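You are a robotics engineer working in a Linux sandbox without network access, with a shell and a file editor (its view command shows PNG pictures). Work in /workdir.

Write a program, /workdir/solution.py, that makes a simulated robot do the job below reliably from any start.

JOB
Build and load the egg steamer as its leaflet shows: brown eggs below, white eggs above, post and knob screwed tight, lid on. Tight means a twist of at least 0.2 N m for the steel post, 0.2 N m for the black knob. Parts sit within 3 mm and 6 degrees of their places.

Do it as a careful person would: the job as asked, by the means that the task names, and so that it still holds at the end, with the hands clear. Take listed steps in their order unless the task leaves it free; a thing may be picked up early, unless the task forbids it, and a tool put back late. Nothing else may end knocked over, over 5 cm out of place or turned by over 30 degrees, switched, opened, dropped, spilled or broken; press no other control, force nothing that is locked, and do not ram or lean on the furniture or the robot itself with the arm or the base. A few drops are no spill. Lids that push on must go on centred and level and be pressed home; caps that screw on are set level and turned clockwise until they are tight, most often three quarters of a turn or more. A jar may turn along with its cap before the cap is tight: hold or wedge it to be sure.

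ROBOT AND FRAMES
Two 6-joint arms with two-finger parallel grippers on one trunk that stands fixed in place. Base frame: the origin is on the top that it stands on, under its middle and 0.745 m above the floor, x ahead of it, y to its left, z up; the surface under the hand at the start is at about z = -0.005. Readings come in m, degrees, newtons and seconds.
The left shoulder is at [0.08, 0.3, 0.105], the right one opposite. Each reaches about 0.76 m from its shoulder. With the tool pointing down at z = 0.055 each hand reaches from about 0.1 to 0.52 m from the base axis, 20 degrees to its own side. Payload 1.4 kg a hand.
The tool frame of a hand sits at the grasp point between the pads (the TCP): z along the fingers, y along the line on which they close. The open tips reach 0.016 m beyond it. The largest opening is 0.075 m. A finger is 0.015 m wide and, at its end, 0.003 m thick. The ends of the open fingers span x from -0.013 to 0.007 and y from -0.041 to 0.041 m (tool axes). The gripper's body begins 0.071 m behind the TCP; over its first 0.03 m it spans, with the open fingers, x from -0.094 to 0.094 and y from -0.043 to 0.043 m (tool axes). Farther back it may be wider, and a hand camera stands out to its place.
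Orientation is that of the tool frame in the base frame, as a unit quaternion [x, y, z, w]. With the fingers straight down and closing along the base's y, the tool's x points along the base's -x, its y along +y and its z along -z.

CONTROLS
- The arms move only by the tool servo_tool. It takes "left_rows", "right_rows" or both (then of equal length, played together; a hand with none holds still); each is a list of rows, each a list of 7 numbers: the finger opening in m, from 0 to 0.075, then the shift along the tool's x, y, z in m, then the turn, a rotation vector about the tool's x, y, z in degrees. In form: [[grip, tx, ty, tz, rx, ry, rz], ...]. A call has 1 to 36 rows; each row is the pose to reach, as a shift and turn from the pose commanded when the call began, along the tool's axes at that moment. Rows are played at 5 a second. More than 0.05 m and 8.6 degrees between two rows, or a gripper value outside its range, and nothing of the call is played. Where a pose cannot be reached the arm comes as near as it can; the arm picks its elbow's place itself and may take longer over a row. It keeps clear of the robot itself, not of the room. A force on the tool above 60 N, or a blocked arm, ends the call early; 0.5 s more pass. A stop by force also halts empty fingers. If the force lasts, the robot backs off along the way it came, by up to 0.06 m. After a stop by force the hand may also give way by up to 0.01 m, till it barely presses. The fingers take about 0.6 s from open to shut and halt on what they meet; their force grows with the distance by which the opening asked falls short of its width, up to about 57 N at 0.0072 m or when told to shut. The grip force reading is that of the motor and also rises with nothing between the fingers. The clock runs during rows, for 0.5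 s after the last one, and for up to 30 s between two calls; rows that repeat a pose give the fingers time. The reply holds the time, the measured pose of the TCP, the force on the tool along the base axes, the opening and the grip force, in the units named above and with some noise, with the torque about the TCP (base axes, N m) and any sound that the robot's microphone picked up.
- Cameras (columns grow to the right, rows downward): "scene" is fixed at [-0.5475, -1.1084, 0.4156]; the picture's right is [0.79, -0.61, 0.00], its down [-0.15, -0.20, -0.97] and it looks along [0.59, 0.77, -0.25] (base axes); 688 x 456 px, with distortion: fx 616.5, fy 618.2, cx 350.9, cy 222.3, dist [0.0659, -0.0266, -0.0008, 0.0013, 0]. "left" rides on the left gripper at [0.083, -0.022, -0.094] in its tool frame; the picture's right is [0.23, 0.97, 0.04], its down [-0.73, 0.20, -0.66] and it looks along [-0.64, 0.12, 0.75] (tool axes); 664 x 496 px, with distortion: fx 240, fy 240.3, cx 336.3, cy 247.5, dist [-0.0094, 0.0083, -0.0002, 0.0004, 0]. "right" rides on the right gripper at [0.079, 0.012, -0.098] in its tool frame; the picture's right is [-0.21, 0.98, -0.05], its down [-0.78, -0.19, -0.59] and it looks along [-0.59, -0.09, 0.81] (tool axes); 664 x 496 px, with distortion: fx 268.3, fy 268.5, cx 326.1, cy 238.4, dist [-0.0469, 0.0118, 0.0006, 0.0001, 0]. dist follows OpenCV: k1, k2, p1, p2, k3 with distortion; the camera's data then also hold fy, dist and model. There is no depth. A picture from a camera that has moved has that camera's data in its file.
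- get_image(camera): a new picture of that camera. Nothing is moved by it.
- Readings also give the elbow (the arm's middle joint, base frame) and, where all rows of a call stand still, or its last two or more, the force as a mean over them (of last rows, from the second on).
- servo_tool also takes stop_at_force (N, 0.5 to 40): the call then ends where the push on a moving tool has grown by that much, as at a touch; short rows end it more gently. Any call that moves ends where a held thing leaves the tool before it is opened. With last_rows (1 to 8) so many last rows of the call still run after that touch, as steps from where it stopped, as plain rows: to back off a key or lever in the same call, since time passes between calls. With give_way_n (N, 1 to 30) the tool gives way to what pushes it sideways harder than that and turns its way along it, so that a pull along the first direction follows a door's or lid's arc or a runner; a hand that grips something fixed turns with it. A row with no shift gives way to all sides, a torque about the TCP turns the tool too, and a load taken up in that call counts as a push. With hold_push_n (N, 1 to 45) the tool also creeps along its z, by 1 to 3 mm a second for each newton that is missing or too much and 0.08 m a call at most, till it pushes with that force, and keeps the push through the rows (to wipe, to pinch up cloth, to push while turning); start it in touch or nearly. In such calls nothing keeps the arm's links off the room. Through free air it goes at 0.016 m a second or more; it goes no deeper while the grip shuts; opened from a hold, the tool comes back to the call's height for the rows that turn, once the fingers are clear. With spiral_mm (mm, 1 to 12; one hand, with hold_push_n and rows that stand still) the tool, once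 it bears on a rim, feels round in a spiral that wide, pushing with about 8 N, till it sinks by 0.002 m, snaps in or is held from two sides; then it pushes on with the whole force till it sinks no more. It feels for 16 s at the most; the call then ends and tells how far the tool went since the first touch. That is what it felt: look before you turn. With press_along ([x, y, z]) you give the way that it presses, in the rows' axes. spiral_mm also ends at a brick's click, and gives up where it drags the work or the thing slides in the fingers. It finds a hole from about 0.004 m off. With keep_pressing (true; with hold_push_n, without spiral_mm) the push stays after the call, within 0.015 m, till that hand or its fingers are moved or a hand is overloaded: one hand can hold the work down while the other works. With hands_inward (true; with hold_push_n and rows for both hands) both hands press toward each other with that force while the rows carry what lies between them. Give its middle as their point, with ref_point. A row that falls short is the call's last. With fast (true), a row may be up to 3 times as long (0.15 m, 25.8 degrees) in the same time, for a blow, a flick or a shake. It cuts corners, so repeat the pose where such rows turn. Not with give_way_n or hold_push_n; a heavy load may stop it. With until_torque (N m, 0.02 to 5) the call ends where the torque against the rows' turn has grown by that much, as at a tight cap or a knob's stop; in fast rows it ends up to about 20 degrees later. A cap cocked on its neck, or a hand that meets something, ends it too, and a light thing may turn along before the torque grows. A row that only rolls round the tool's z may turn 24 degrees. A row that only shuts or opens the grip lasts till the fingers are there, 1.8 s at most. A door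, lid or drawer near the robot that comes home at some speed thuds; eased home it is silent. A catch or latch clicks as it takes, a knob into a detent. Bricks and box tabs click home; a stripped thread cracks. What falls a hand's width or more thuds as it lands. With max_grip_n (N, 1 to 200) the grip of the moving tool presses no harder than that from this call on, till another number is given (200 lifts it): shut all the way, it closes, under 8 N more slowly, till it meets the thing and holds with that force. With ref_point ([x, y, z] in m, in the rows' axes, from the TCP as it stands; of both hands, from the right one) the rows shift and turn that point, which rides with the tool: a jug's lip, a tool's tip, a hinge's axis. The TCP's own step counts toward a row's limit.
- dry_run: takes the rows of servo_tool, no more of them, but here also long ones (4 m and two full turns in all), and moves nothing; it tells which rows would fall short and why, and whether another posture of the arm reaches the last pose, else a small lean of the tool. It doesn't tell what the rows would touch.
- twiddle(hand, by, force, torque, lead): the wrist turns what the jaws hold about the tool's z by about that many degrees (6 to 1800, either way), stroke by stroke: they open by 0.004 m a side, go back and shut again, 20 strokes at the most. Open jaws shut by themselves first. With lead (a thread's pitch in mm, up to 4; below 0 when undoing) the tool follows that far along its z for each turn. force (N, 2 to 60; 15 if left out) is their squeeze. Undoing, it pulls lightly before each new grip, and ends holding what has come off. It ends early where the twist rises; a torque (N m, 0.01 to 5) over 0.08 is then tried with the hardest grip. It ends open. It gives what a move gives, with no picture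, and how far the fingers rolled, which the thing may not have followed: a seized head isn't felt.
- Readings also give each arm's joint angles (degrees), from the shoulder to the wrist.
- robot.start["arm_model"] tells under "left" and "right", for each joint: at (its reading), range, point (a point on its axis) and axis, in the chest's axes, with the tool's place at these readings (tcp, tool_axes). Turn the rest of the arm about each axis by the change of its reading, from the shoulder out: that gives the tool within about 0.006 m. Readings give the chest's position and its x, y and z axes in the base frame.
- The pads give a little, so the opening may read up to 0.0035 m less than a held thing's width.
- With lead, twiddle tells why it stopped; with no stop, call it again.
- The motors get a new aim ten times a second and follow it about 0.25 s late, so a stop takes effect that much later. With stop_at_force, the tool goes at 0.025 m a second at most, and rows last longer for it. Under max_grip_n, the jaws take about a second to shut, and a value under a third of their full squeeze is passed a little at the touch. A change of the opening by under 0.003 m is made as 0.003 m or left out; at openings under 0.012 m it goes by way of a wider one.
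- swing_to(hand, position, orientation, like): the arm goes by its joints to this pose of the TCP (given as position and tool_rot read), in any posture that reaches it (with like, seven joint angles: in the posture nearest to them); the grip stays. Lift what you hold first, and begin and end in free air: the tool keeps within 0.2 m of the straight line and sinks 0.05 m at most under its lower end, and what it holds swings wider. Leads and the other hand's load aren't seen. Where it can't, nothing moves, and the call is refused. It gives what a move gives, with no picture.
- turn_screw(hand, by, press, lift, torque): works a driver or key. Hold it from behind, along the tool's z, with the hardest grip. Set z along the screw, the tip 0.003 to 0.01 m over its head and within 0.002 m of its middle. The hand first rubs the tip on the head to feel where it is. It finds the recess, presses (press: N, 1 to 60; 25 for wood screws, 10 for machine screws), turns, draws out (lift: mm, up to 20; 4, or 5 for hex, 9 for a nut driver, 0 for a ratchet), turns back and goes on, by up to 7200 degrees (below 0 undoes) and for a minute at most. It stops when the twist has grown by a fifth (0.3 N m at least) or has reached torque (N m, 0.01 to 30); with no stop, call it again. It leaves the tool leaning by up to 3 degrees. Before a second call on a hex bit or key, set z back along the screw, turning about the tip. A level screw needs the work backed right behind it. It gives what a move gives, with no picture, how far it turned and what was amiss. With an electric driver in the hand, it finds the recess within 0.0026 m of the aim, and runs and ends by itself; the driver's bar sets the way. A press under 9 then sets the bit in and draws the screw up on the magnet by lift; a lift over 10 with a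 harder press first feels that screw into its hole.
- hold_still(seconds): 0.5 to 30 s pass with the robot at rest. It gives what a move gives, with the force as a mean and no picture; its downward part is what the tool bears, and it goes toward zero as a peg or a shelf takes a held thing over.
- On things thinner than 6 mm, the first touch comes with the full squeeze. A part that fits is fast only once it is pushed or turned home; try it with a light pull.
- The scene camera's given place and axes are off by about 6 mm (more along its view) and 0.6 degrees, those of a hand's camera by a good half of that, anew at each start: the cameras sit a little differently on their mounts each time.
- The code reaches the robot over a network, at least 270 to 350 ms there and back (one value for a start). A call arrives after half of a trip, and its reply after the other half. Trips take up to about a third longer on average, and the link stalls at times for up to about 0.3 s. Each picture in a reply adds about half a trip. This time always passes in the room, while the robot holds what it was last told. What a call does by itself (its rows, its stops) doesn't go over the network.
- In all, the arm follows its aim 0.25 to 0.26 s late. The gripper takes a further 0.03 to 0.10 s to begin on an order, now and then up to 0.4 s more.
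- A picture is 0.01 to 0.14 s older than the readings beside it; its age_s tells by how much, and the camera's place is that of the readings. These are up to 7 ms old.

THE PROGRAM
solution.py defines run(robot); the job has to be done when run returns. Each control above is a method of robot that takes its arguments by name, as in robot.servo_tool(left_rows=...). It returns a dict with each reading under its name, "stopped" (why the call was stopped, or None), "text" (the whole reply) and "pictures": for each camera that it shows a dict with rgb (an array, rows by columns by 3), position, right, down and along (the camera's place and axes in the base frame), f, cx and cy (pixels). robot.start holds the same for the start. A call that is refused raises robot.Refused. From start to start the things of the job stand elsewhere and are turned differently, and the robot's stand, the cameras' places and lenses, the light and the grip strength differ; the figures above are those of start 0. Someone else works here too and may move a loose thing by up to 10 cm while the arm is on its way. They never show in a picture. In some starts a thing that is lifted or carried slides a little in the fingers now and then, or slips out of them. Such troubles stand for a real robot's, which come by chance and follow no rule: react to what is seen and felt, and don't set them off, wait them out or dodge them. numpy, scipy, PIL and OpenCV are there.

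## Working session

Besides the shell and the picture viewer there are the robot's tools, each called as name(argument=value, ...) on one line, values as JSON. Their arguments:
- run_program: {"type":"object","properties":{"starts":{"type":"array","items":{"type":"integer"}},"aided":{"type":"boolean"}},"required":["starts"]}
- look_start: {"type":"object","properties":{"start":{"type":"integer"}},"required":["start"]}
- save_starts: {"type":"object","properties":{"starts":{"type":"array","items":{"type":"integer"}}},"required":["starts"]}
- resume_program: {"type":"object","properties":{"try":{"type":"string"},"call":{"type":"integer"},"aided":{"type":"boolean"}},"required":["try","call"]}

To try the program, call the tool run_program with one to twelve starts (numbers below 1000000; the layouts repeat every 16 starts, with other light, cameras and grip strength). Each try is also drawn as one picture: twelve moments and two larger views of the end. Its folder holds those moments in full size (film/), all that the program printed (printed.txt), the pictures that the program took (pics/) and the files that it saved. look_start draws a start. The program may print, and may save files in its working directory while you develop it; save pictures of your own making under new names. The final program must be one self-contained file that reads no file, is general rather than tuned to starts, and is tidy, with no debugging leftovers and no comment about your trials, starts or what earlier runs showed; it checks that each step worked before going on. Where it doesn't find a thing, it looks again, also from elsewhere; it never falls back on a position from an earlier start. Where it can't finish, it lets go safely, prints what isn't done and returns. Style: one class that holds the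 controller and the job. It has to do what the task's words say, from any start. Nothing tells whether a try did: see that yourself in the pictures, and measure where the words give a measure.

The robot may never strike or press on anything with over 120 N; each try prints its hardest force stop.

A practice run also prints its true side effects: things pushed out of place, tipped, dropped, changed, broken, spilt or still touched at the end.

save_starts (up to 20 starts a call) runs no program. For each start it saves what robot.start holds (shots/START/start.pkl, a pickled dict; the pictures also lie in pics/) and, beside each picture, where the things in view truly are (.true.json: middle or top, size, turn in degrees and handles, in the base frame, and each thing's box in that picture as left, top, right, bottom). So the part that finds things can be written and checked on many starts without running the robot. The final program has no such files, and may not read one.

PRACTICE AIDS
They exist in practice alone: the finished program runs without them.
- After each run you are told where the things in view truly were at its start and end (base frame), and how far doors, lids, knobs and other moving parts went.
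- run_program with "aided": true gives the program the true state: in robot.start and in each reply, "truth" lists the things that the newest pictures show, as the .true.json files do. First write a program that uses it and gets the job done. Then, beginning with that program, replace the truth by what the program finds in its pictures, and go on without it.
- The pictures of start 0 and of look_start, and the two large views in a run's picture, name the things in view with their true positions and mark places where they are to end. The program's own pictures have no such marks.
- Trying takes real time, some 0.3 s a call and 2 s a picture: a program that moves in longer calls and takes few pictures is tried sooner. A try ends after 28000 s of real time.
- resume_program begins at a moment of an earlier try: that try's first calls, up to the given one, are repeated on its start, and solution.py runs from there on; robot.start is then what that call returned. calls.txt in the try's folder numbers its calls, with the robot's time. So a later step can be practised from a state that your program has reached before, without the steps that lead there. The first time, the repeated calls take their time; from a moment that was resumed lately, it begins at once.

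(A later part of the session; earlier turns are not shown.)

```bash
cd /workdir && ls -la src dev && wc -l src/* && cat build.sh && cat src/a_geo.py src/b_shapes.py
```

```text
dev:
total 11548
drwxr-xr-x  3 agent agent    4096 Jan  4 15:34 .
drwxr-xr-x 10 agent agent    4096 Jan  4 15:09 ..
-rw-r--r--  1 agent agent    3788 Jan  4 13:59 ba0.py
-rw-r--r--  1 agent agent    9129 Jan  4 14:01 ba005.pkl
-rw-r--r--  1 agent agent    9129 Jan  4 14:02 ba005b.pkl
-rw-r--r--  1 agent agent    1292 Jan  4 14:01 ba1.py
-rw-r--r--  1 agent agent    2140 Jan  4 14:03 ba2.py
-rw-r--r--  1 agent agent     705 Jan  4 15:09 c1.py
drwxr-xr-x  2 agent agent    4096 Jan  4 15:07 cache
-rw-r--r--  1 agent agent    1549 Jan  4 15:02 cache.py
-rw-r--r--  1 agent agent    3052 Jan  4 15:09 devtail.py
-rw-r--r--  1 agent agent    5810 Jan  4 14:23 dims.py
-rw-r--r--  1 agent agent  610256 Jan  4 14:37 em.pkl
-rw-r--r--  1 agent agent    2295 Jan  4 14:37 em.py
-rw-r--r--  1 agent agent    2228 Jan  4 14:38 em2.py
-rw-r--r--  1 agent agent    2198 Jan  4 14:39 em3.py
-rw-r--r--  1 agent agent  780737 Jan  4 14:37 facs.pkl
-rw-r--r--  1 agent agent    2284 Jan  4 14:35 facs.py
-rw-r--r--  1 agent agent    3274 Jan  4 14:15 fing.py
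-rw-r--r--  1 agent agent    1518 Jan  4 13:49 kin.py
-rw-r--r--  1 agent agent     483 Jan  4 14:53 lay.py
-rw-r--r--  1 agent agent    1255 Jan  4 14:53 lay2.py
-rw-r--r--  1 agent agent   44257 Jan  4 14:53 layouts.pkl
-rw-r--r--  1 agent agent    4988 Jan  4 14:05 lib0.py
-rw-r--r--  1 agent agent 2949503 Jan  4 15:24 m.png
-rw-r--r--  1 agent agent     725 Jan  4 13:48 mont.py
-rw-r--r--  1 agent agent    3057 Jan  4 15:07 off.py
-rw-r--r--  1 agent agent    1150 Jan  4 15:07 p1.py
-rw-r--r--  1 agent agent    1230 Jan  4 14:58 ped.py
-rw-r--r--  1 agent agent 4115592 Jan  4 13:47 scenes0.png
-rw-r--r--  1 agent agent 3148384 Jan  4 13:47 scenes1.png
-rw-r--r--  1 agent agent    3315 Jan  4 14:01 shapes0.py
-rw-r--r--  1 agent agent     630 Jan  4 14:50 t1.py
-rw-r--r--  1 agent agent     762 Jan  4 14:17 t2.py
-rw-r--r--  1 agent agent    1114 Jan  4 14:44 t3.py
-rw-r--r--  1 agent agent     396 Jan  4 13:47 truth.py
-rw-r--r--  1 agent agent    4420 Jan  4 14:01 vis0.py
-rw-r--r--  1 agent agent    1084 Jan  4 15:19 x1.py
-rw-r--r--  1 agent agent     684 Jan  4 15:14 x2.py
-rw-r--r--  1 agent agent    1193 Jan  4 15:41 x3.py

src:
total 104
drwxr-xr-x  2 agent agent  4096 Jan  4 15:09 .
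drwxr-xr-x 10 agent agent  4096 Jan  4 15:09 ..
-rw-r--r--  1 agent agent  4329 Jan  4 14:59 a_geo.py
-rw-r--r--  1 agent agent 10712 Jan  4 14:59 b_shapes.py
-rw-r--r--  1 agent agent 12311 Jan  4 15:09 c_vision.py
-rw-r--r--  1 agent agent  1534 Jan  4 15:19 c_work.py
-rw-r--r--  1 agent agent 12927 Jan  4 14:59 d_state.py
-rw-r--r--  1 agent agent 10474 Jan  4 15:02 e_find.py
-rw-r--r--  1 agent agent  4692 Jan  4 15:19 f_move.py
-rw-r--r--  1 agent agent  9817 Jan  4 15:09 g_plan.py
-rw-r--r--  1 agent agent  4781 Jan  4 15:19 h_handle.py
  127 src/a_geo.py
  210 src/b_shapes.py
  220 src/c_vision.py
   30 src/c_work.py
  267 src/d_state.py
  175 src/e_find.py
   82 src/f_move.py
  158 src/g_plan.py
   95 src/h_handle.py
 1364 total
#!/bin/bash
# build.sh [experiment file]: dev build; without argument the final file
cd /workdir
if [ -n "$1" ]; then cat src/[a-x]_*.py dev/devtail.py "$1" > solution.py; else cat src/[a-z]_*.py | grep -v '^ *note(' > solution.py; fi
python3 -m py_compile solution.py && wc -l solution.py
"""Builds and loads the egg steamer. Lengths are in mm and angles in radians unless named otherwise."""
import itertools
from types import SimpleNamespace

import cv2
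import numpy as np
from scipy import ndimage
from scipy.spatial.transform import Rotation

DEG = np.pi / 180
X, Y, Z = np.eye(3)
SIDE = {'left': 1, 'right': -1}
OTHER = {'left': 'right', 'right': 'left'}


# ---------------------------------------------------------------- poses and arm geometry

def unit(v):
    return v / (np.linalg.norm(v, axis=-1, keepdims=True) + 1e-12)


def turn(vector):
    return cv2.Rodrigues(np.asarray(vector, float))[0]


def pose(place=(0, 0, 0), axes=np.eye(3)):
    T = np.zeros(np.shape(place)[:-1] + (4, 4))
    T[..., :3, :3], T[..., :3, 3], T[..., 3, 3] = axes, place, 1
    return T


def about(axis, angles):
    """Poses that turn about an axis through the origin."""
    x, y, z = axis
    K, angles = np.array([[0, -z, y, 0], [z, 0, -x, 0], [-y, x, 0, 0], [0] * 4]), np.asarray(angles)[..., None, None]
    return np.eye(4) + np.sin(angles) * K + (1 - np.cos(angles)) * (K @ K)


def inverse(T):
    return np.linalg.inv(T)


def swung(T, place, angles):
    """A pose turned about the plumb line through a place."""
    return pose(place) @ about(Z, angles) @ pose(-place) @ T


def raised(T, heights):
    return pose(np.multiply.outer(heights, Z)) @ T


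def twist(v):
    return pose(v[:3], turn(v[3:6]))


def untwist(T):
    return np.r_[T[:3, 3], Rotation.from_matrix(T[:3, :3]).as_rotvec()]


def carry(T, points):
    return points @ np.swapaxes(T[..., :3, :3], -1, -2) + (T[..., None, :3, 3] if points.ndim > 1 else T[..., :3, 3])


def bearing(v):
    return np.arctan2(v[..., 1], v[..., 0])


def level(v):
    """Length of a vector's level part."""
    return np.hypot(v[..., 0], v[..., 1])


def wrap(angle, period=2 * np.pi):
    return (angle + period / 2) % period - period / 2


def tilt(T):
    return np.arccos(np.clip(T[2, 2], -1, 1))


def apart(A, B):
    return level(A[:3, 3] - B[:3, 3])


SHOULDER = {hand: np.array([60., 300 * side, 105]) for hand, side in SIDE.items()}
LINKS = SHOULDER_LINK, UPPER_ARM, FOREARM, WRIST_LINK = 20, 264, 252.2, 74
ELBOW_BEND = 13.77 * DEG
WRIST_TO_TOOL = np.array([44, 0, 166.3])
JOINT_LOW = np.array([-148, -88, 20, -88, -88, -118]) * DEG
JOINT_HIGH = np.array([148, 118, 175, 88, 88, 118]) * DEG
FINGERS_DOWN = pose(axes=np.diag([-1., 1, -1]))


def arm_points(hand, q):
    """Shoulder, elbow and the two wrist joints."""
    slopes = np.cumsum(q[..., :4] * [0, 1, 1, 1], -1) + [np.pi / 2, 0, -ELBOW_BEND, 0]
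    out, up = np.cumsum(LINKS * np.sin(slopes), -1), np.cumsum(LINKS * np.cos(slopes), -1)
    return SHOULDER[hand] + np.stack([out * np.cos(q[..., :1]), out * np.sin(q[..., :1]), up], -1)


def tool_at(hand, q):
    wrist = about(Z, q[..., 0]) @ about(Y, q[..., 1:4].sum(-1)) @ about(X, q[..., 4]) @ about(Z, q[..., 5])
    return pose(arm_points(hand, q)[..., 3, :] + carry(wrist, WRIST_TO_TOOL), wrist[..., :3, :3])


def joints_for(hand, T):
    """Elbow-up joint angles for a tool pose; beyond the reach the elbow comes out straight."""
    wrist = carry(T, -WRIST_TO_TOOL) - SHOULDER[hand]
    M = about(Z, -bearing(wrist)) @ T
    slope = np.arctan2(M[..., 0, 2], M[..., 2, 2]) % (2 * np.pi)
    out, up = level(wrist) - SHOULDER_LINK - WRIST_LINK * np.sin(slope), wrist[..., 2] - WRIST_LINK * np.cos(slope)
    bend = np.arccos(np.clip((out ** 2 + up ** 2 - UPPER_ARM ** 2 - FOREARM ** 2) / (2 * UPPER_ARM * FOREARM), -1, 1))
    lift = np.arctan2(out, up) - np.arctan2(FOREARM * np.sin(bend), UPPER_ARM + FOREARM * np.cos(bend))
    return np.stack([bearing(wrist), lift, bend + ELBOW_BEND, slope - lift - bend - ELBOW_BEND,
                     -np.arcsin(np.clip(M[..., 1, 2], -1, 1)), np.arctan2(M[..., 1, 0], M[..., 1, 1])], -1)


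def leeway(q):
    """Degrees left to the nearest joint limit."""
    return np.minimum(q - JOINT_LOW, JOINT_HIGH - q).min(-1) / DEG


def posture(hand, inward, reach, height, yaw, lean):
    """Joint angles from polar figures about the shoulder, with the angles in degrees."""
    way = -SIDE[hand] * DEG
    return joints_for(hand, pose(SHOULDER[hand] * [1, 1, 0]) @ about(Z, inward * way) @ pose((reach, 0, height))
                      @ about(Z, yaw * way) @ about(Y, -lean * DEG) @ FINGERS_DOWN)


# ---------------------------------------------------------------- the kit's parts at scale 1

KIT = {'egg rack': 2, 'glass collar': 1, 'glass lid': 1, 'brown egg': 3, 'white egg': 3, 'black knob': 1, 'steel post': 1}
HOLE_CIRCLE = 36.4
# rings: radius, height, points. flanks: radius and height at both ends, points. solids, glass: radii, heights.
SHAPES = {
    'base': dict(rings=[(64.35, 37.75, 72), (10.4, 31.9, 12), (10.1, 4.9, 12), (63.1, 5, 36), (2.5, 56, 4)],
                 flanks=[(66, 12, 66.85, 35, 4), (9.8, 8, 10.35, 31, 4), (2.8, 34, 2.8, 55, 4)],
                 solids=[(63.5, 66.5, 0, 37.75), (0, 64, 0, 4.9), (0, 10.2, 0, 31.9), (0, 3, 0, 56.2)]),
    'rack': dict(rings=[(59.8, 1.9, 60), (9.7, 14, 14), (3.5, 14.4, 6)],
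                 flanks=[(10.6, 3, 10.7, 13, 2)],
                 solids=[(0, 10.5, 0, 14.4), (0, 60, 0, 2)]),
    'post': dict(rings=[(11.05, 0.4, 16), (8.05, 51.9, 12), (2.5, 76.1, 5)],
                 flanks=[(8.55, 10, 8.45, 51, 9), (11.45, 3, 8.45, 9, 2), (2.75, 54, 2.75, 75, 5)],
                 solids=[(0, 11.4, 0, 4), (0, 8.5, 0, 52), (0, 3, 0, 76)]),
    'knob': dict(rings=[(11.2, 0.3, 20), (11.25, 21.2, 20), (8.6, 24.3, 12)],
                 flanks=[(11.15, 1, 11.25, 21, 5)],
                 solids=[(0, 11.3, 0, 21.4), (0, 9.1, 0, 24.5)]),
    'collar': dict(rings=[(66.2, 74.9, 48), (64.2, 75.3, 48), (70.8, -0.7, 40), (70.8, 9.6, 40), (63.9, 9.4, 40)],
                   flanks=[(66.9, 12, 66.9, 70, 6)],
                   solids=[(67.5, 71, 0, 9.6), (63.8, 71, 7, 9.6), (63.8, 66.6, 72.4, 75.2)],
                   glass=[(63.8, 66.6, 8, 75.2)]),
    'lid': dict(rings=[(70.7, -0.8, 44), (70.75, 9.6, 44), (63.9, 9.5, 44), (13.1, 64.3, 20), (13.2, 75.8, 20)],
                flanks=[(13.1, 65, 13.2, 75, 4), (66.6, 11, 67, 29, 3)],
                solids=[(67.5, 71, 0, 9.6), (63.8, 71, 7, 9.6), (0, 13.1, 64.3, 76.2), (0, 7, 58, 66)],
                glass=[(63.8, 66.6, 8, 34), (50, 60, 32, 44), (35, 47, 42, 53), (0, 30, 51, 61)]),
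    'egg': dict(rings=[], flanks=[], solids=[(0, 18.5, -13, 10), (0, 13, -21, 19)]),
}
MIDDLE = {'base': 20, 'rack': 5, 'post': 35, 'knob': 12, 'collar': 38, 'lid': 38, 'egg': 0}
EXTENT = {'base': 90, 'rack': 60, 'post': 42, 'knob': 17, 'collar': 71, 'lid': 71, 'egg': 27}
EGG_SUPPORT = np.array([24.1, -0.47, 3.1, 0.47, -0.22])


def ring(radius, height, count, x=0, y=0):
    angles = (np.arange(count) + 0.5) * 2 * np.pi / count
    lines = np.zeros((len(angles), 7))
    lines[:, 4], lines[:, 3] = np.cos(angles), -np.sin(angles)
    lines[:, 0], lines[:, 1], lines[:, 2] = x + radius * lines[:, 4], y - radius * lines[:, 3], height
    return lines


def segment(a, b, count, shade=0):
    a, b = np.asarray(a, float), np.asarray(b, float)
    lines = np.full((count, 7), float(shade))
    lines[:, :3], lines[:, 3:6] = a + np.outer(np.arange(count) + 0.5, b - a) / count, unit(b - a)
    return lines


def flanks(r0, z0, r1, z1, count, eye):
    """The two lines along which the eye grazes a cone."""
    grazing = np.arccos(np.clip((r0 + (r1 - r0) / (z1 - z0) * (eye[2] - z0)) / (np.hypot(*eye[:2]) + 1e-6), -1, 1))
    sides = [np.array([np.cos(a), np.sin(a), 0]) for a in (bearing(eye) - grazing, bearing(eye) + grazing)]
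    return np.vstack([segment(side * r0 + Z * z0, side * r1 + Z * z1, count) for side in sides])


def egg_reach(cosine):
    """How far an egg reaches from its middle in a direction with this cosine to its axis."""
    return np.polynomial.chebyshev.chebval(cosine, EGG_SUPPORT)


def egg_outline(eye, count=36):
    distance, sight = np.linalg.norm(eye), unit(eye)
    right = unit(np.cross(sight, [0.01, 0.02, 1]))
    around = ring(1, 0, count)[:, :2] @ [right, np.cross(sight, right)]
    normals = around
    for _ in range(3):
        sine = egg_reach(normals[:, 2:]) / max(distance, 40)
        normals = around * np.sqrt(1 - sine ** 2) + sine * sight
    up = normals[:, 2:]
    points = egg_reach(up) * normals + (egg_reach(up + 1e-4) - egg_reach(up)) * 1e4 * (Z - up * normals)
    return np.c_[points, np.cross(normals, sight), np.zeros(count)]


def rack_holes():
    lines = []
    for third in np.arange(3) * 120 * DEG:
        for radius, count, out, angle in ((16.64, 18, HOLE_CIRCLE, 0), (2.57, 4, 24.9, 60), (2.57, 4, 38.4, 60),
                                          (2.57, 4, 50.8, 50.26), (2.57, 4, 50.8, 69.74)):
            lines.append(ring(radius, 2.1, count, out * np.cos(third + angle * DEG), out * np.sin(third + angle * DEG)))
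    return lines


def fixed_lines(kind):
    extras = rack_holes() if kind == 'rack' else []
    return np.vstack([np.zeros((0, 7))] + [ring(*r) for r in SHAPES[kind]['rings']] + extras)


FIXED_LINES = {kind: fixed_lines(kind) for kind in SHAPES}


def hull_points(kind):
    """Points on a part's outside."""
    if kind == 'egg':
        return np.vstack([ring(r, z, 12) for r, z in ((6, -26.3), (16, -17.5), (20.8, -2), (17, 14), (6, 26))])[:, :3]
    return np.vstack([ring(outer, z, 24 if outer > 40 else 6)
                      for _, outer, *ends in SHAPES[kind]['solids'] + SHAPES[kind].get('glass', []) for z in ends])[:, :3]


HULLS = {kind: hull_points(kind) for kind in SHAPES}


def hidden(points, eye, solids, skin=0.6):
    """Which points lie behind one of the solid rings."""
    rays = eye - points + 1e-9
    a, b, c = (rays[:, :2] ** 2).sum(1), (points * rays)[:, :2].sum(1), (points[:, :2] ** 2).sum(1)
    inner, outer, low, high = np.array(solids, float).T[:, :, None]
    ends = (np.array([low + skin, high - skin]) - points[:, 2]) / rays[:, 2]
    first, last = np.maximum(ends.min(0), 0), np.minimum(ends.max(0), 1)
    closest, entry, leave = (a * t * t + 2 * b * t + c for t in (np.clip(-b / a, first, last), first, last))
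    return ((last > first) & (closest < (outer - skin) ** 2)
            & (np.maximum(entry, leave) > (inner + skin) ** 2 * (inner > 0))).any(0)


def outline(kind, eye):
    """The edges of a part that an eye sees, in the part's own frame."""
    if kind == 'egg':
        return egg_outline(eye)
    lines = np.vstack([FIXED_LINES[kind]] + [flanks(*f, eye) for f in SHAPES[kind]['flanks']])
    return lines[~hidden(lines[:, :3], eye, SHAPES[kind]['solids'])]


def rest_poses(kind, lying):
    """The ways in which a part rests on a table with its middle over the origin."""
    if not lying:
        rest = pose(Z * egg_reach(-1)) if kind == 'egg' else pose()
        headings = range(0, 120, 8) if kind == 'rack' else [0]
    elif kind == 'egg':
        rest, headings = pose(Z * egg_reach(0), turn(Y * 90 * DEG)), range(0, 180, 30)
    elif kind == 'post':
        rest, headings = pose((-35, 0, 11.4), turn(Y * 93.4 * DEG)), range(0, 360, 10)
    else:
        rest, headings = pose((-12, 0, 11.3), turn(Y * 90 * DEG)), range(0, 360, 20)
    return about(Z, np.multiply(headings, DEG)) @ rest


def box_gap(*excesses):
    """Signed distance to a box from how far a point lies beyond it along each axis."""
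    excesses = np.array(excesses)
    return np.sqrt((np.maximum(excesses, 0) ** 2).sum(0)) + np.minimum(excesses.max(0), 0)


def rod_gap(points, a, b, radius):
    along = np.clip(((points - a) * (b - a)).sum(-1) / ((b - a) ** 2).sum(-1), 0, 1)
    return np.linalg.norm(points - a - along[..., None] * (b - a), axis=-1) - radius


def part_gap(kind, points):
    """Signed distance to a part, in its own frame."""
    (x, y, z), r = points.T, level(points)
    if kind == 'egg':
        return np.hypot(r, np.maximum(np.abs(z) - 6, 0)) - 20.8
    inner, outer, low, high = np.array(SHAPES[kind]['solids'] + SHAPES[kind].get('glass', [])).T[:, :, None]
    gaps = box_gap(np.maximum(np.where(inner, inner, -99) - r, r - outer), np.maximum(low - z, z - high)).min(0)
    if kind == 'base':
        return np.minimum(gaps, box_gap(np.abs(np.abs(x) - 78) - 12, np.abs(y) - 19, np.abs(z - 24) - 5))
    return gaps


# ---------------------------------------------------------------- the gripper

FINGER_TIP = [(7.65, 1.65, 11.66), (7.18, -0.74, 12.14), (-4.84, -1.34, 10.03), (-54.07, 1.65, -45.21)]
FINGER_EDGES = (np.array([(5.97, 23.2, -64.08), (7.95, 21.63, -51.95), (8.17, 6.06, -15.3)] + FINGER_TIP),
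                np.array([(7.64, 23.55, -62.76), (8.02, 23.43, -56.2), (7.91, 6.38, -15.37)] + FINGER_TIP))


def finger_corners(hand, opening):
    return [((edge + Y * opening / 2) * [1, side, 1], side)
            for edge, side in zip(FINGER_EDGES, (SIDE[hand], -SIDE[hand]))]


def finger_outline(hand, opening):
    counts = (4, 14, 10, 1, 4, 8) if opening > 60 else (4, 14, 10, 1)
    return np.vstack([segment(a + (b - a) * 0.06, b + (a - b) * 0.06, count, -side)
                      for corners, side in finger_corners(hand, opening)
                      for a, b, count in zip(corners, corners[1:], counts)])


def box_corners(*spans):
    return np.array(list(itertools.product(*spans)), float)


def gripper_mask(view, mount, opening):
    """False where the hand's camera sees its own gripper."""
    side, half = SIDE[view.camera], opening / 2
    bodies = [box_corners((-70, -16), (-40, 40), (-150, -70)), box_corners((-70, -2), (-42, 42), (-92, -68)),
              box_corners((-20, 5), (side * (half - 37), side * (half + 24)), (-76, -62)),
              box_corners((-90, -68), (0, -side * (half + 24)), (-76, -62))]
    for corners, way in finger_corners(view.camera, opening):
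        root = box_corners((-80, 4), (way * (half + 4), way * (half + 24)), (-64,))
        bodies += [np.vstack([corners[[0, 1, 2, 5, 6]], root]), corners[2:]]
    mask = np.zeros(view.free.shape, np.uint8)
    for body in bodies:
        cv2.fillConvexPoly(mask, cv2.convexHull(project(view, carry(inverse(mount), body)).round().astype(np.int32)), 1)
    return cv2.dilate(mask, cv2.getStructuringElement(cv2.MORPH_ELLIPSE, (7, 7))) == 0


def gripper_balls(opening, lens):
    """Balls (x, y, z, radius) that fill the fingers, the gripper's body and its camera."""
    balls = [(x, 1.5, z, 1.5) for x, z in ((0, 14.5), (4.3, 12.8), (-4, 11))]
    for z in (8, 3, -3, -10, -18, -27, -38, -52):
        radius = np.interp(z, [-55, -15, 16], [11.5, 3.1, 1.5])
        front, back = 8 - radius, np.interp(z, [-55, -35, 10], [-84, -46, -6]) + 1.3 * radius
        balls += [(x, radius, z, radius) for x in np.linspace(back, front, 4)]
    balls += [(x, 12, -72, 13) for x in (-82, -44, -7)]
    half = np.vstack([np.add(balls, [0, opening / 2, 0, 0]),
                      [(x, y, -86, 17) for x in (-76, -54, -32, -10) for y in (9, 28)]])
    return np.vstack([half, half * [1, -1, 1, 1], [(-44, 0, z, 36) for z in (-115, -140, -166)],
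                      [(*lens + [6, 0, -8], 22), (45, lens[1] / 2, -115, 14), (15, 0, -120, 14)]])
```

```bash
cd /workdir && cat src/c_vision.py src/c_work.py
```

```text
# ---------------------------------------------------------------- pictures

def make_view(camera, picture):
    """A picture with its lens data and colour gradients."""
    colour = cv2.GaussianBlur(np.asarray(picture['rgb'], np.float32), (0, 0), 0.8)
    vivid = 2 * colour - colour.mean(2, keepdims=True)
    gain = 100 / 32 / (cv2.GaussianBlur(colour.mean(2), (0, 0), 8) + 60)[..., None]
    U, _, V = np.linalg.svd(np.array([picture['right'], picture['down'], picture['along']], float).T)
    view = SimpleNamespace(
        camera=camera, picture=picture, colour=colour, given=pose(np.multiply(picture['position'], 1000), U @ V),
        focus=np.array([picture['f'], picture.get('fy', picture['f'])]),
        centre=np.array([picture['cx'], picture['cy']]), lens=np.array(picture.get('dist', np.zeros(5)), float),
        gx=cv2.Scharr(vivid, -1, 1, 0) * gain, gy=cv2.Scharr(vivid, -1, 0, 1) * gain,
        free=np.ones(colour.shape[:2], bool))
    view.rough = np.sqrt((view.gx ** 2 + view.gy ** 2).sum(2))
    view.grain = max(0.5, float(np.median(view.rough)))
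    return view


def project(view, points):
    depth = np.maximum(points[..., 2], 1)
    x, y = np.clip(points[..., 0] / depth, -9, 9), np.clip(points[..., 1] / depth, -9, 9)
    k1, k2, p1, p2, k3 = view.lens
    r = np.minimum(x * x + y * y, 3.2)
    gain = 1 + r * (k1 + r * (k2 + r * k3))
    return np.stack([x * gain + 2 * p1 * x * y + p2 * (r + 2 * x * x),
                     y * gain + p1 * (r + 2 * y * y) + 2 * p2 * x * y], -1) * view.focus + view.centre


def in_picture(view, pixels):
    rows, columns = view.free.shape
    u, v = pixels[..., 0], pixels[..., 1]
    inside = (u > 2) & (u < columns - 3) & (v > 2) & (v < rows - 3)
    inside[inside] = view.free[v[inside].round().astype(int), u[inside].round().astype(int)]
    return inside


def sample(image, pixels, mode=cv2.INTER_LINEAR):
    return cv2.remap(image, pixels.astype(np.float32), None, mode, borderMode=cv2.BORDER_REPLICATE)


def find_edges(view, pixels, normals, reach, shade):
    """Signed distance along each normal to the best edge of that direction, and whether there is one.

    Where shade is not zero, the picture has to get brighter (+1) or darker (-1) along the normal."""
    steps = np.arange(-reach - 0.5, reach + 0.6, 0.5)
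    spots = pixels[:, None] + steps[:, None] * normals[:, None]
    aside = normals[:, None, ::-1] * [1.5, -1.5]
    gx, gy = (sum(sample(g, spots + k * aside, cv2.INTER_CUBIC) for k in (-1, 0, 1)) / 3 for g in (view.gx, view.gy))
    nx, ny = normals[:, None, :1], normals[:, None, 1:]
    slope = gx * nx + gy * ny
    across, along = np.linalg.norm(slope, axis=2), np.linalg.norm(gx * ny - gy * nx, axis=2)
    middle = across[:, 1:-1]
    peaks = (middle > across[:, :-2]) & (middle >= across[:, 2:]) & (middle > 1.5 * view.grain)
    peaks &= (middle > 2 * along[:, 1:-1]) & (slope[:, 1:-1].sum(2) * np.reshape(shade, (-1, 1)) >= 0)
    merit = peaks * np.sqrt(middle) * np.exp(-0.5 * (steps[1:-1] / (0.6 * reach)) ** 2)
    i, j = np.arange(len(pixels)), merit.argmax(1)
    before, top, after = across[i, j], across[i, j + 1], across[i, j + 2]
    return steps[j + 1] + 0.25 * (before - after) / np.minimum(before - 2 * top + after, -1e-6), merit[i, j] > 0


def edge_gaps(view, M, scale, lines, reach):
    """Compares an outline (rows of point, tangent, shade) at pose M in the camera's frame with the picture.

    Gives the gaps in pixels, which points found an edge, and the gaps' slopes by shift, turn and scale."""
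    points = carry(M, lines[:, :3] * scale)
    pixels = project(view, points)
    along = unit(project(view, points + 0.1 * lines[:, 3:6] @ M[:3, :3].T) - pixels)
    normals = along[:, ::-1] * [1, -1]
    gaps, found = find_edges(view, pixels, normals, reach, lines[:, 6])
    push = np.stack([((project(view, points + 0.1 * axis) - pixels) * normals).sum(1) * 10 for axis in M[:3, :3].T], 1)
    return gaps * found, found, np.c_[push, np.cross(lines[:, :3] * scale, push), (push * lines[:, :3]).sum(1)]


def fit_outline(view, M, scale, visible, prior, reaches, start=None):
    """Pulls an outline onto the picture's edges, within a prior covariance of shift, turn and scale."""
    stiffness = np.linalg.inv(prior)
    change = np.zeros(7) if start is None else np.r_[untwist(inverse(M) @ start), 0]
    for reach in reaches:
        N, size = M @ twist(change), scale + change[6]
        lines = visible(N, size)
        if len(lines) < 8:
            return None
        gaps, found, slopes = edge_gaps(view, N, size, lines, reach)
        step = np.zeros(7)
        for _ in range(4):
            weights = found / (1 + ((gaps - slopes @ step) / (0.4 * reach)) ** 2) ** 2 / (0.4 * reach) ** 2
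            information = slopes.T * weights @ slopes
            step = np.linalg.solve(information + stiffness, slopes.T * weights @ gaps - stiffness @ change)
        change = np.r_[untwist(twist(change) @ twist(step)), change[6] + step[6]]
    hits = found & (np.abs(gaps - slopes @ step) < 0.9)
    return SimpleNamespace(pose=M @ twist(change), scale=scale + change[6], information=information,
                           pull=slopes.T * weights @ (gaps - slopes @ step), support=hits.mean(), count=len(lines),
                           strain=float(change @ stiffness @ change), lines=lines, hits=hits)


SKY_STEP, SKY_ROWS, SKY_COLUMNS, EDGE_WAYS = 0.3 * DEG, 320, 1200, 12


def on_sky(rays, tangents):
    """Row (from straight down), column (bearing) and edge direction of world rays."""
    east = unit(np.stack([-rays[..., 1], rays[..., 0], 0 * rays[..., 0]], -1))
    way = np.arctan2((tangents * np.cross(unit(rays), east)).sum(-1), (tangents * east).sum(-1))
    row = np.arctan2(np.hypot(rays[..., 0], rays[..., 1]), -rays[..., 2]) / SKY_STEP
    column = np.arctan2(rays[..., 1], rays[..., 0]) / SKY_STEP
    return np.minimum(row.round().astype(int), SKY_ROWS - 1), column.round().astype(int), way / np.pi * EDGE_WAYS


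def world_rays(view, camera, pixels):
    matrix = np.array([[view.focus[0], 0, view.centre[0]], [0, view.focus[1], view.centre[1]], [0, 0, 1]])
    flat = cv2.undistortPoints(np.asarray(pixels, float).reshape(-1, 1, 2), matrix, view.lens)[:, 0]
    return unit(np.c_[flat, np.ones(len(flat))]) @ camera[:3, :3].T


def sky_maps(view, camera):
    """Nearness to an edge, by edge direction, over the rays about the camera's plumb line.

    In these maps a thing that circles the camera's foot only shifts along the columns."""
    xx, yy, xy = (cv2.GaussianBlur((a * b).sum(2), (0, 0), 0.6)
                  for a, b in ((view.gx, view.gx), (view.gy, view.gy), (view.gx, view.gy)))
    angle, strength = 0.5 * np.arctan2(2 * xy, xx - yy), np.sqrt(np.hypot(xx - yy, 2 * xy)) / view.grain
    edges = cv2.Canny((50 * strength * np.cos(angle)).astype(np.int16), (50 * strength * np.sin(angle)).astype(np.int16),
                      75, 140, L2gradient=True)
    edges[0, 0] = 255
    v, u = np.nonzero(edges)
    rays = world_rays(view, camera, np.c_[u, v])
    ways = on_sky(rays, world_rays(view, camera, np.c_[u - np.sin(angle[v, u]), v + np.cos(angle[v, u])]) - rays)[2]
    down, around = np.meshgrid(np.arange(SKY_ROWS) * SKY_STEP, np.arange(SKY_COLUMNS) * SKY_STEP, indexing='ij')
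    sky = np.stack([np.sin(down) * np.cos(around), np.sin(down) * np.sin(around), -np.cos(down)], -1)
    pixels = project(view, (1000 * sky @ camera[:3, :3]).astype(np.float32))
    seen = in_picture(view, pixels)
    maps = np.zeros((EDGE_WAYS, SKY_ROWS, SKY_COLUMNS), np.int8)
    for way in range(EDGE_WAYS):
        chosen = (np.abs(wrap(ways - way, EDGE_WAYS)) < 1.25) & view.free[v, u]
        blank = np.ones(edges.shape, np.uint8)
        blank[v[chosen], u[chosen]] = 0
        near = np.exp(-0.5 * (np.minimum(cv2.distanceTransform(blank, cv2.DIST_L2, 3), 9) / 1.5) ** 2)
        maps[way] = seen * sample(100 * near - 80 * cv2.blur(near, (25, 25)) - 12, pixels)
    return maps


def table_scores(maps, eye, kind, rests, scale, spots):
    """How well a part fits the edge maps at each spot of the table, and its best rest pose there.

    The eye's height counts from the table; the rest pose is turned by the spot's bearing from the eye."""
    offsets = spots - eye[:2]
    ranges, bearings = np.hypot(offsets[..., 0], offsets[..., 1]), np.arctan2(offsets[..., 1], offsets[..., 0])
    radii = [max(0, ranges.min() - 5)]
    while radii[-1] < min(ranges.max() + 5, 2.6 * eye[2]) or len(radii) % 8:
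        radii.append(radii[-1] + min(6, 1.3 * SKY_STEP * (eye[2] + radii[-1] ** 2 / eye[2])))
    radii = np.array(radii)
    weight = (maps[0, 100:] != 0).sum(0) @ np.exp(1j * SKY_STEP * np.arange(SKY_COLUMNS))
    columns = np.clip(wrap(bearings - np.angle(weight)) / SKY_STEP, -320, 320) + np.angle(weight) / SKY_STEP
    first, width = int(columns.min()) - 3, int(np.ptp(columns)) + 7
    strips = np.lib.stride_tricks.sliding_window_view(np.concatenate([maps, maps[..., :width]], 2), width, 2)
    scores = np.zeros((len(rests), len(radii), width), np.float32)
    for (i, rest), j in itertools.product(enumerate(rests), range(0, len(radii), 8)):
        lines = outline(kind, carry(inverse(rest), np.array([-radii[j + 4], 0, eye[2]]) / scale))
        rays = carry(rest, lines[:, :3]) * scale - Z * eye[2] + radii[j:j + 8, None, None] * X
        row, column, way = on_sky(rays, lines[:, 3:6] @ rest[:3, :3].T)
        picked = strips[way.round().astype(int) % EDGE_WAYS, row, (column + first) % SKY_COLUMNS]
        scores[i, j:j + 8] = picked.sum(1, dtype=np.int16) / (100 * len(lines))
    best = cv2.dilate(scores.max(0), np.ones((3, 3), np.uint8))
    cells = np.stack([columns - first, np.interp(ranges, radii, np.arange(len(radii)))], -1)
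    covered = (ranges < radii[-1]) & (np.abs(wrap(bearings - np.angle(weight))) < 320 * SKY_STEP)
    return sample(best, cells) * covered, sample(scores.argmax(0).astype(np.uint8), cells, cv2.INTER_NEAREST)


def grid_about(x_span, y_span, step=3.0):
    return np.stack(np.meshgrid(np.arange(*x_span, step), np.arange(*y_span, step), indexing='ij'), -1)


TABLE_GRID = grid_about((-150, 760), (-750, 750))


def peaks(scores, count):
    tops = np.argwhere((scores >= cv2.dilate(scores, np.ones((11, 11), np.uint8))) & (scores > 0))
    return [tuple(top) for top in tops[np.argsort(-scores[tuple(tops.T)])[:count]]]


def colours_at(view, points):
    """Colours at those points of the camera's frame that the picture shows."""
    pixels = project(view, points)
    return sample(view.colour, pixels[None])[0][in_picture(view, pixels)]


def redness(colours):
    return (colours[..., 0] - colours[..., 1]) / (colours[..., 0] + colours[..., 1] + 15)


def looks_like(view, M, scale, name):
    """Whether the colours at pose M suit the named part; None where the picture doesn't tell."""
    height, radius = {'egg': (0, 24), 'knob': (12, 13), 'post': (30, 9), 'lid': (71, 9)}.get(name.split()[-1], (0, 0))
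    if not radius:
        return True
    middle = carry(M, Z * height * scale)
    right = unit(np.cross(middle, Y))
    disc = ring(radius * scale, 0, 16)[:, :2] @ [right, np.cross(unit(middle), right)]
    inner = middle + np.vstack([0.2 * disc, 0.4 * disc, 0.55 * disc])
    inside, outside = colours_at(view, inner), colours_at(view, middle + np.vstack([1.7 * disc, 2.4 * disc]))
    if len(inside) < 30 or len(outside) < 12 or middle[2] < 20:
        return None
    light, red = (np.median(inside.mean(1)) + 3) / (np.median(outside.mean(1)) + 3), np.median(redness(inside))
    pixels = project(view, inner)
    rough = np.percentile(sample(view.rough, pixels[None])[0][in_picture(view, pixels)], 70) - view.grain
    smooth = rough * view.focus[0] / middle[2] < 6
    return bool({'brown egg': red > 0.12, 'white egg': abs(red) < 0.12 and light > 0.75 and smooth,
                 'steel post': abs(red) < 0.16}.get(name, abs(red) < 0.14 and light < 0.85))


SUPPORT = {'base': 0.6, 'rack': 0.55, 'post': 0.5, 'knob': 0.65, 'collar': 0.5, 'lid': 0.5, 'egg': 0.7}
MAY_LIE = ('post', 'knob', 'egg')


def resting_spread(kind, lying, shift=4):
    if kind == 'egg':
        return spread((shift, shift, 4), (20, 20, 20) if lying else (2, 2, 0.1))
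    return spread((shift, shift, 0.3 if lying else 0.05), (0.5, 0.5, 6) if lying else (0.03, 0.03, 6 * (kind == 'rack')))


# ---------------------------------------------------------------- how the arms move and the parts are held

DRAG = np.array([0.25, 0.5, 0.4, 0.3, 0.3, 0.3]) * DEG
RUN_UP = np.array([1.1, -1.8, -1.5, 0, 0, 1.3]) * DEG
STIFFNESS = np.array([80, 80, 80, 10, 10, 10]) * 1000
YAWS = np.arange(0, 360, 12) * DEG
LEANS = np.array([-125, -110, -90, -70, -60, -50, -42, -34, -25, -16, -8, 0, 8, 16, 24, 32, 40, 46, 52, 58, 64, 75, 90, 110]) * DEG
PARKED = (-50, 210, 230, 0, 25)
SURVEY = [(0, 300, 220, 0, 22, 0), (40, 260, 220, 0, 22, 0), (50, 220, 160, 20, 2, 75), (55, 200, 160, 90, 0, 75),
          (-25, 230, 160, 85, 0, 75), (0, 220, 135, 0, -6, 0), (40, 230, 160, -85, 0, 75), (-25, 220, 170, -85, 10, 75),
          (-25, 250, 200, -25, 20, 0)]


def hold(points, depth, width, spare, force, hover, entry):
    """Points of a part that may go between the pads, how far beyond the TCP, the jaws' figures, and how high
    the hand hovers over a grasp and the part over its seat."""
    return SimpleNamespace(points=np.array(points, float), depth=depth, width=width, spare=spare, force=force,
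                           hover=hover, entry=entry)


HOLDS = {
    'rack': hold([(0, 0, 11.5)], 8.5, 21.2, 22, 30, 25, 32),
    'post': hold([(0, 0, 38)], 10, 17, 22, 45, 45, 18),
    'knob': hold([(0, 0, 11)], 8.5, 22.6, 22, 30, 30, 16),
    'collar': hold([(0, 65.2, 62), (0, -65.2, 62)], 8.5, 2.8, 24, 45, 32, 104),
    'lid': hold([(0, 0, 70.5)], 8.5, 26.2, 22, 45, 25, 52),
    'egg': hold([(0, 0, -2)], 5, 41.6, 20, 10, 48, 24),
}
```

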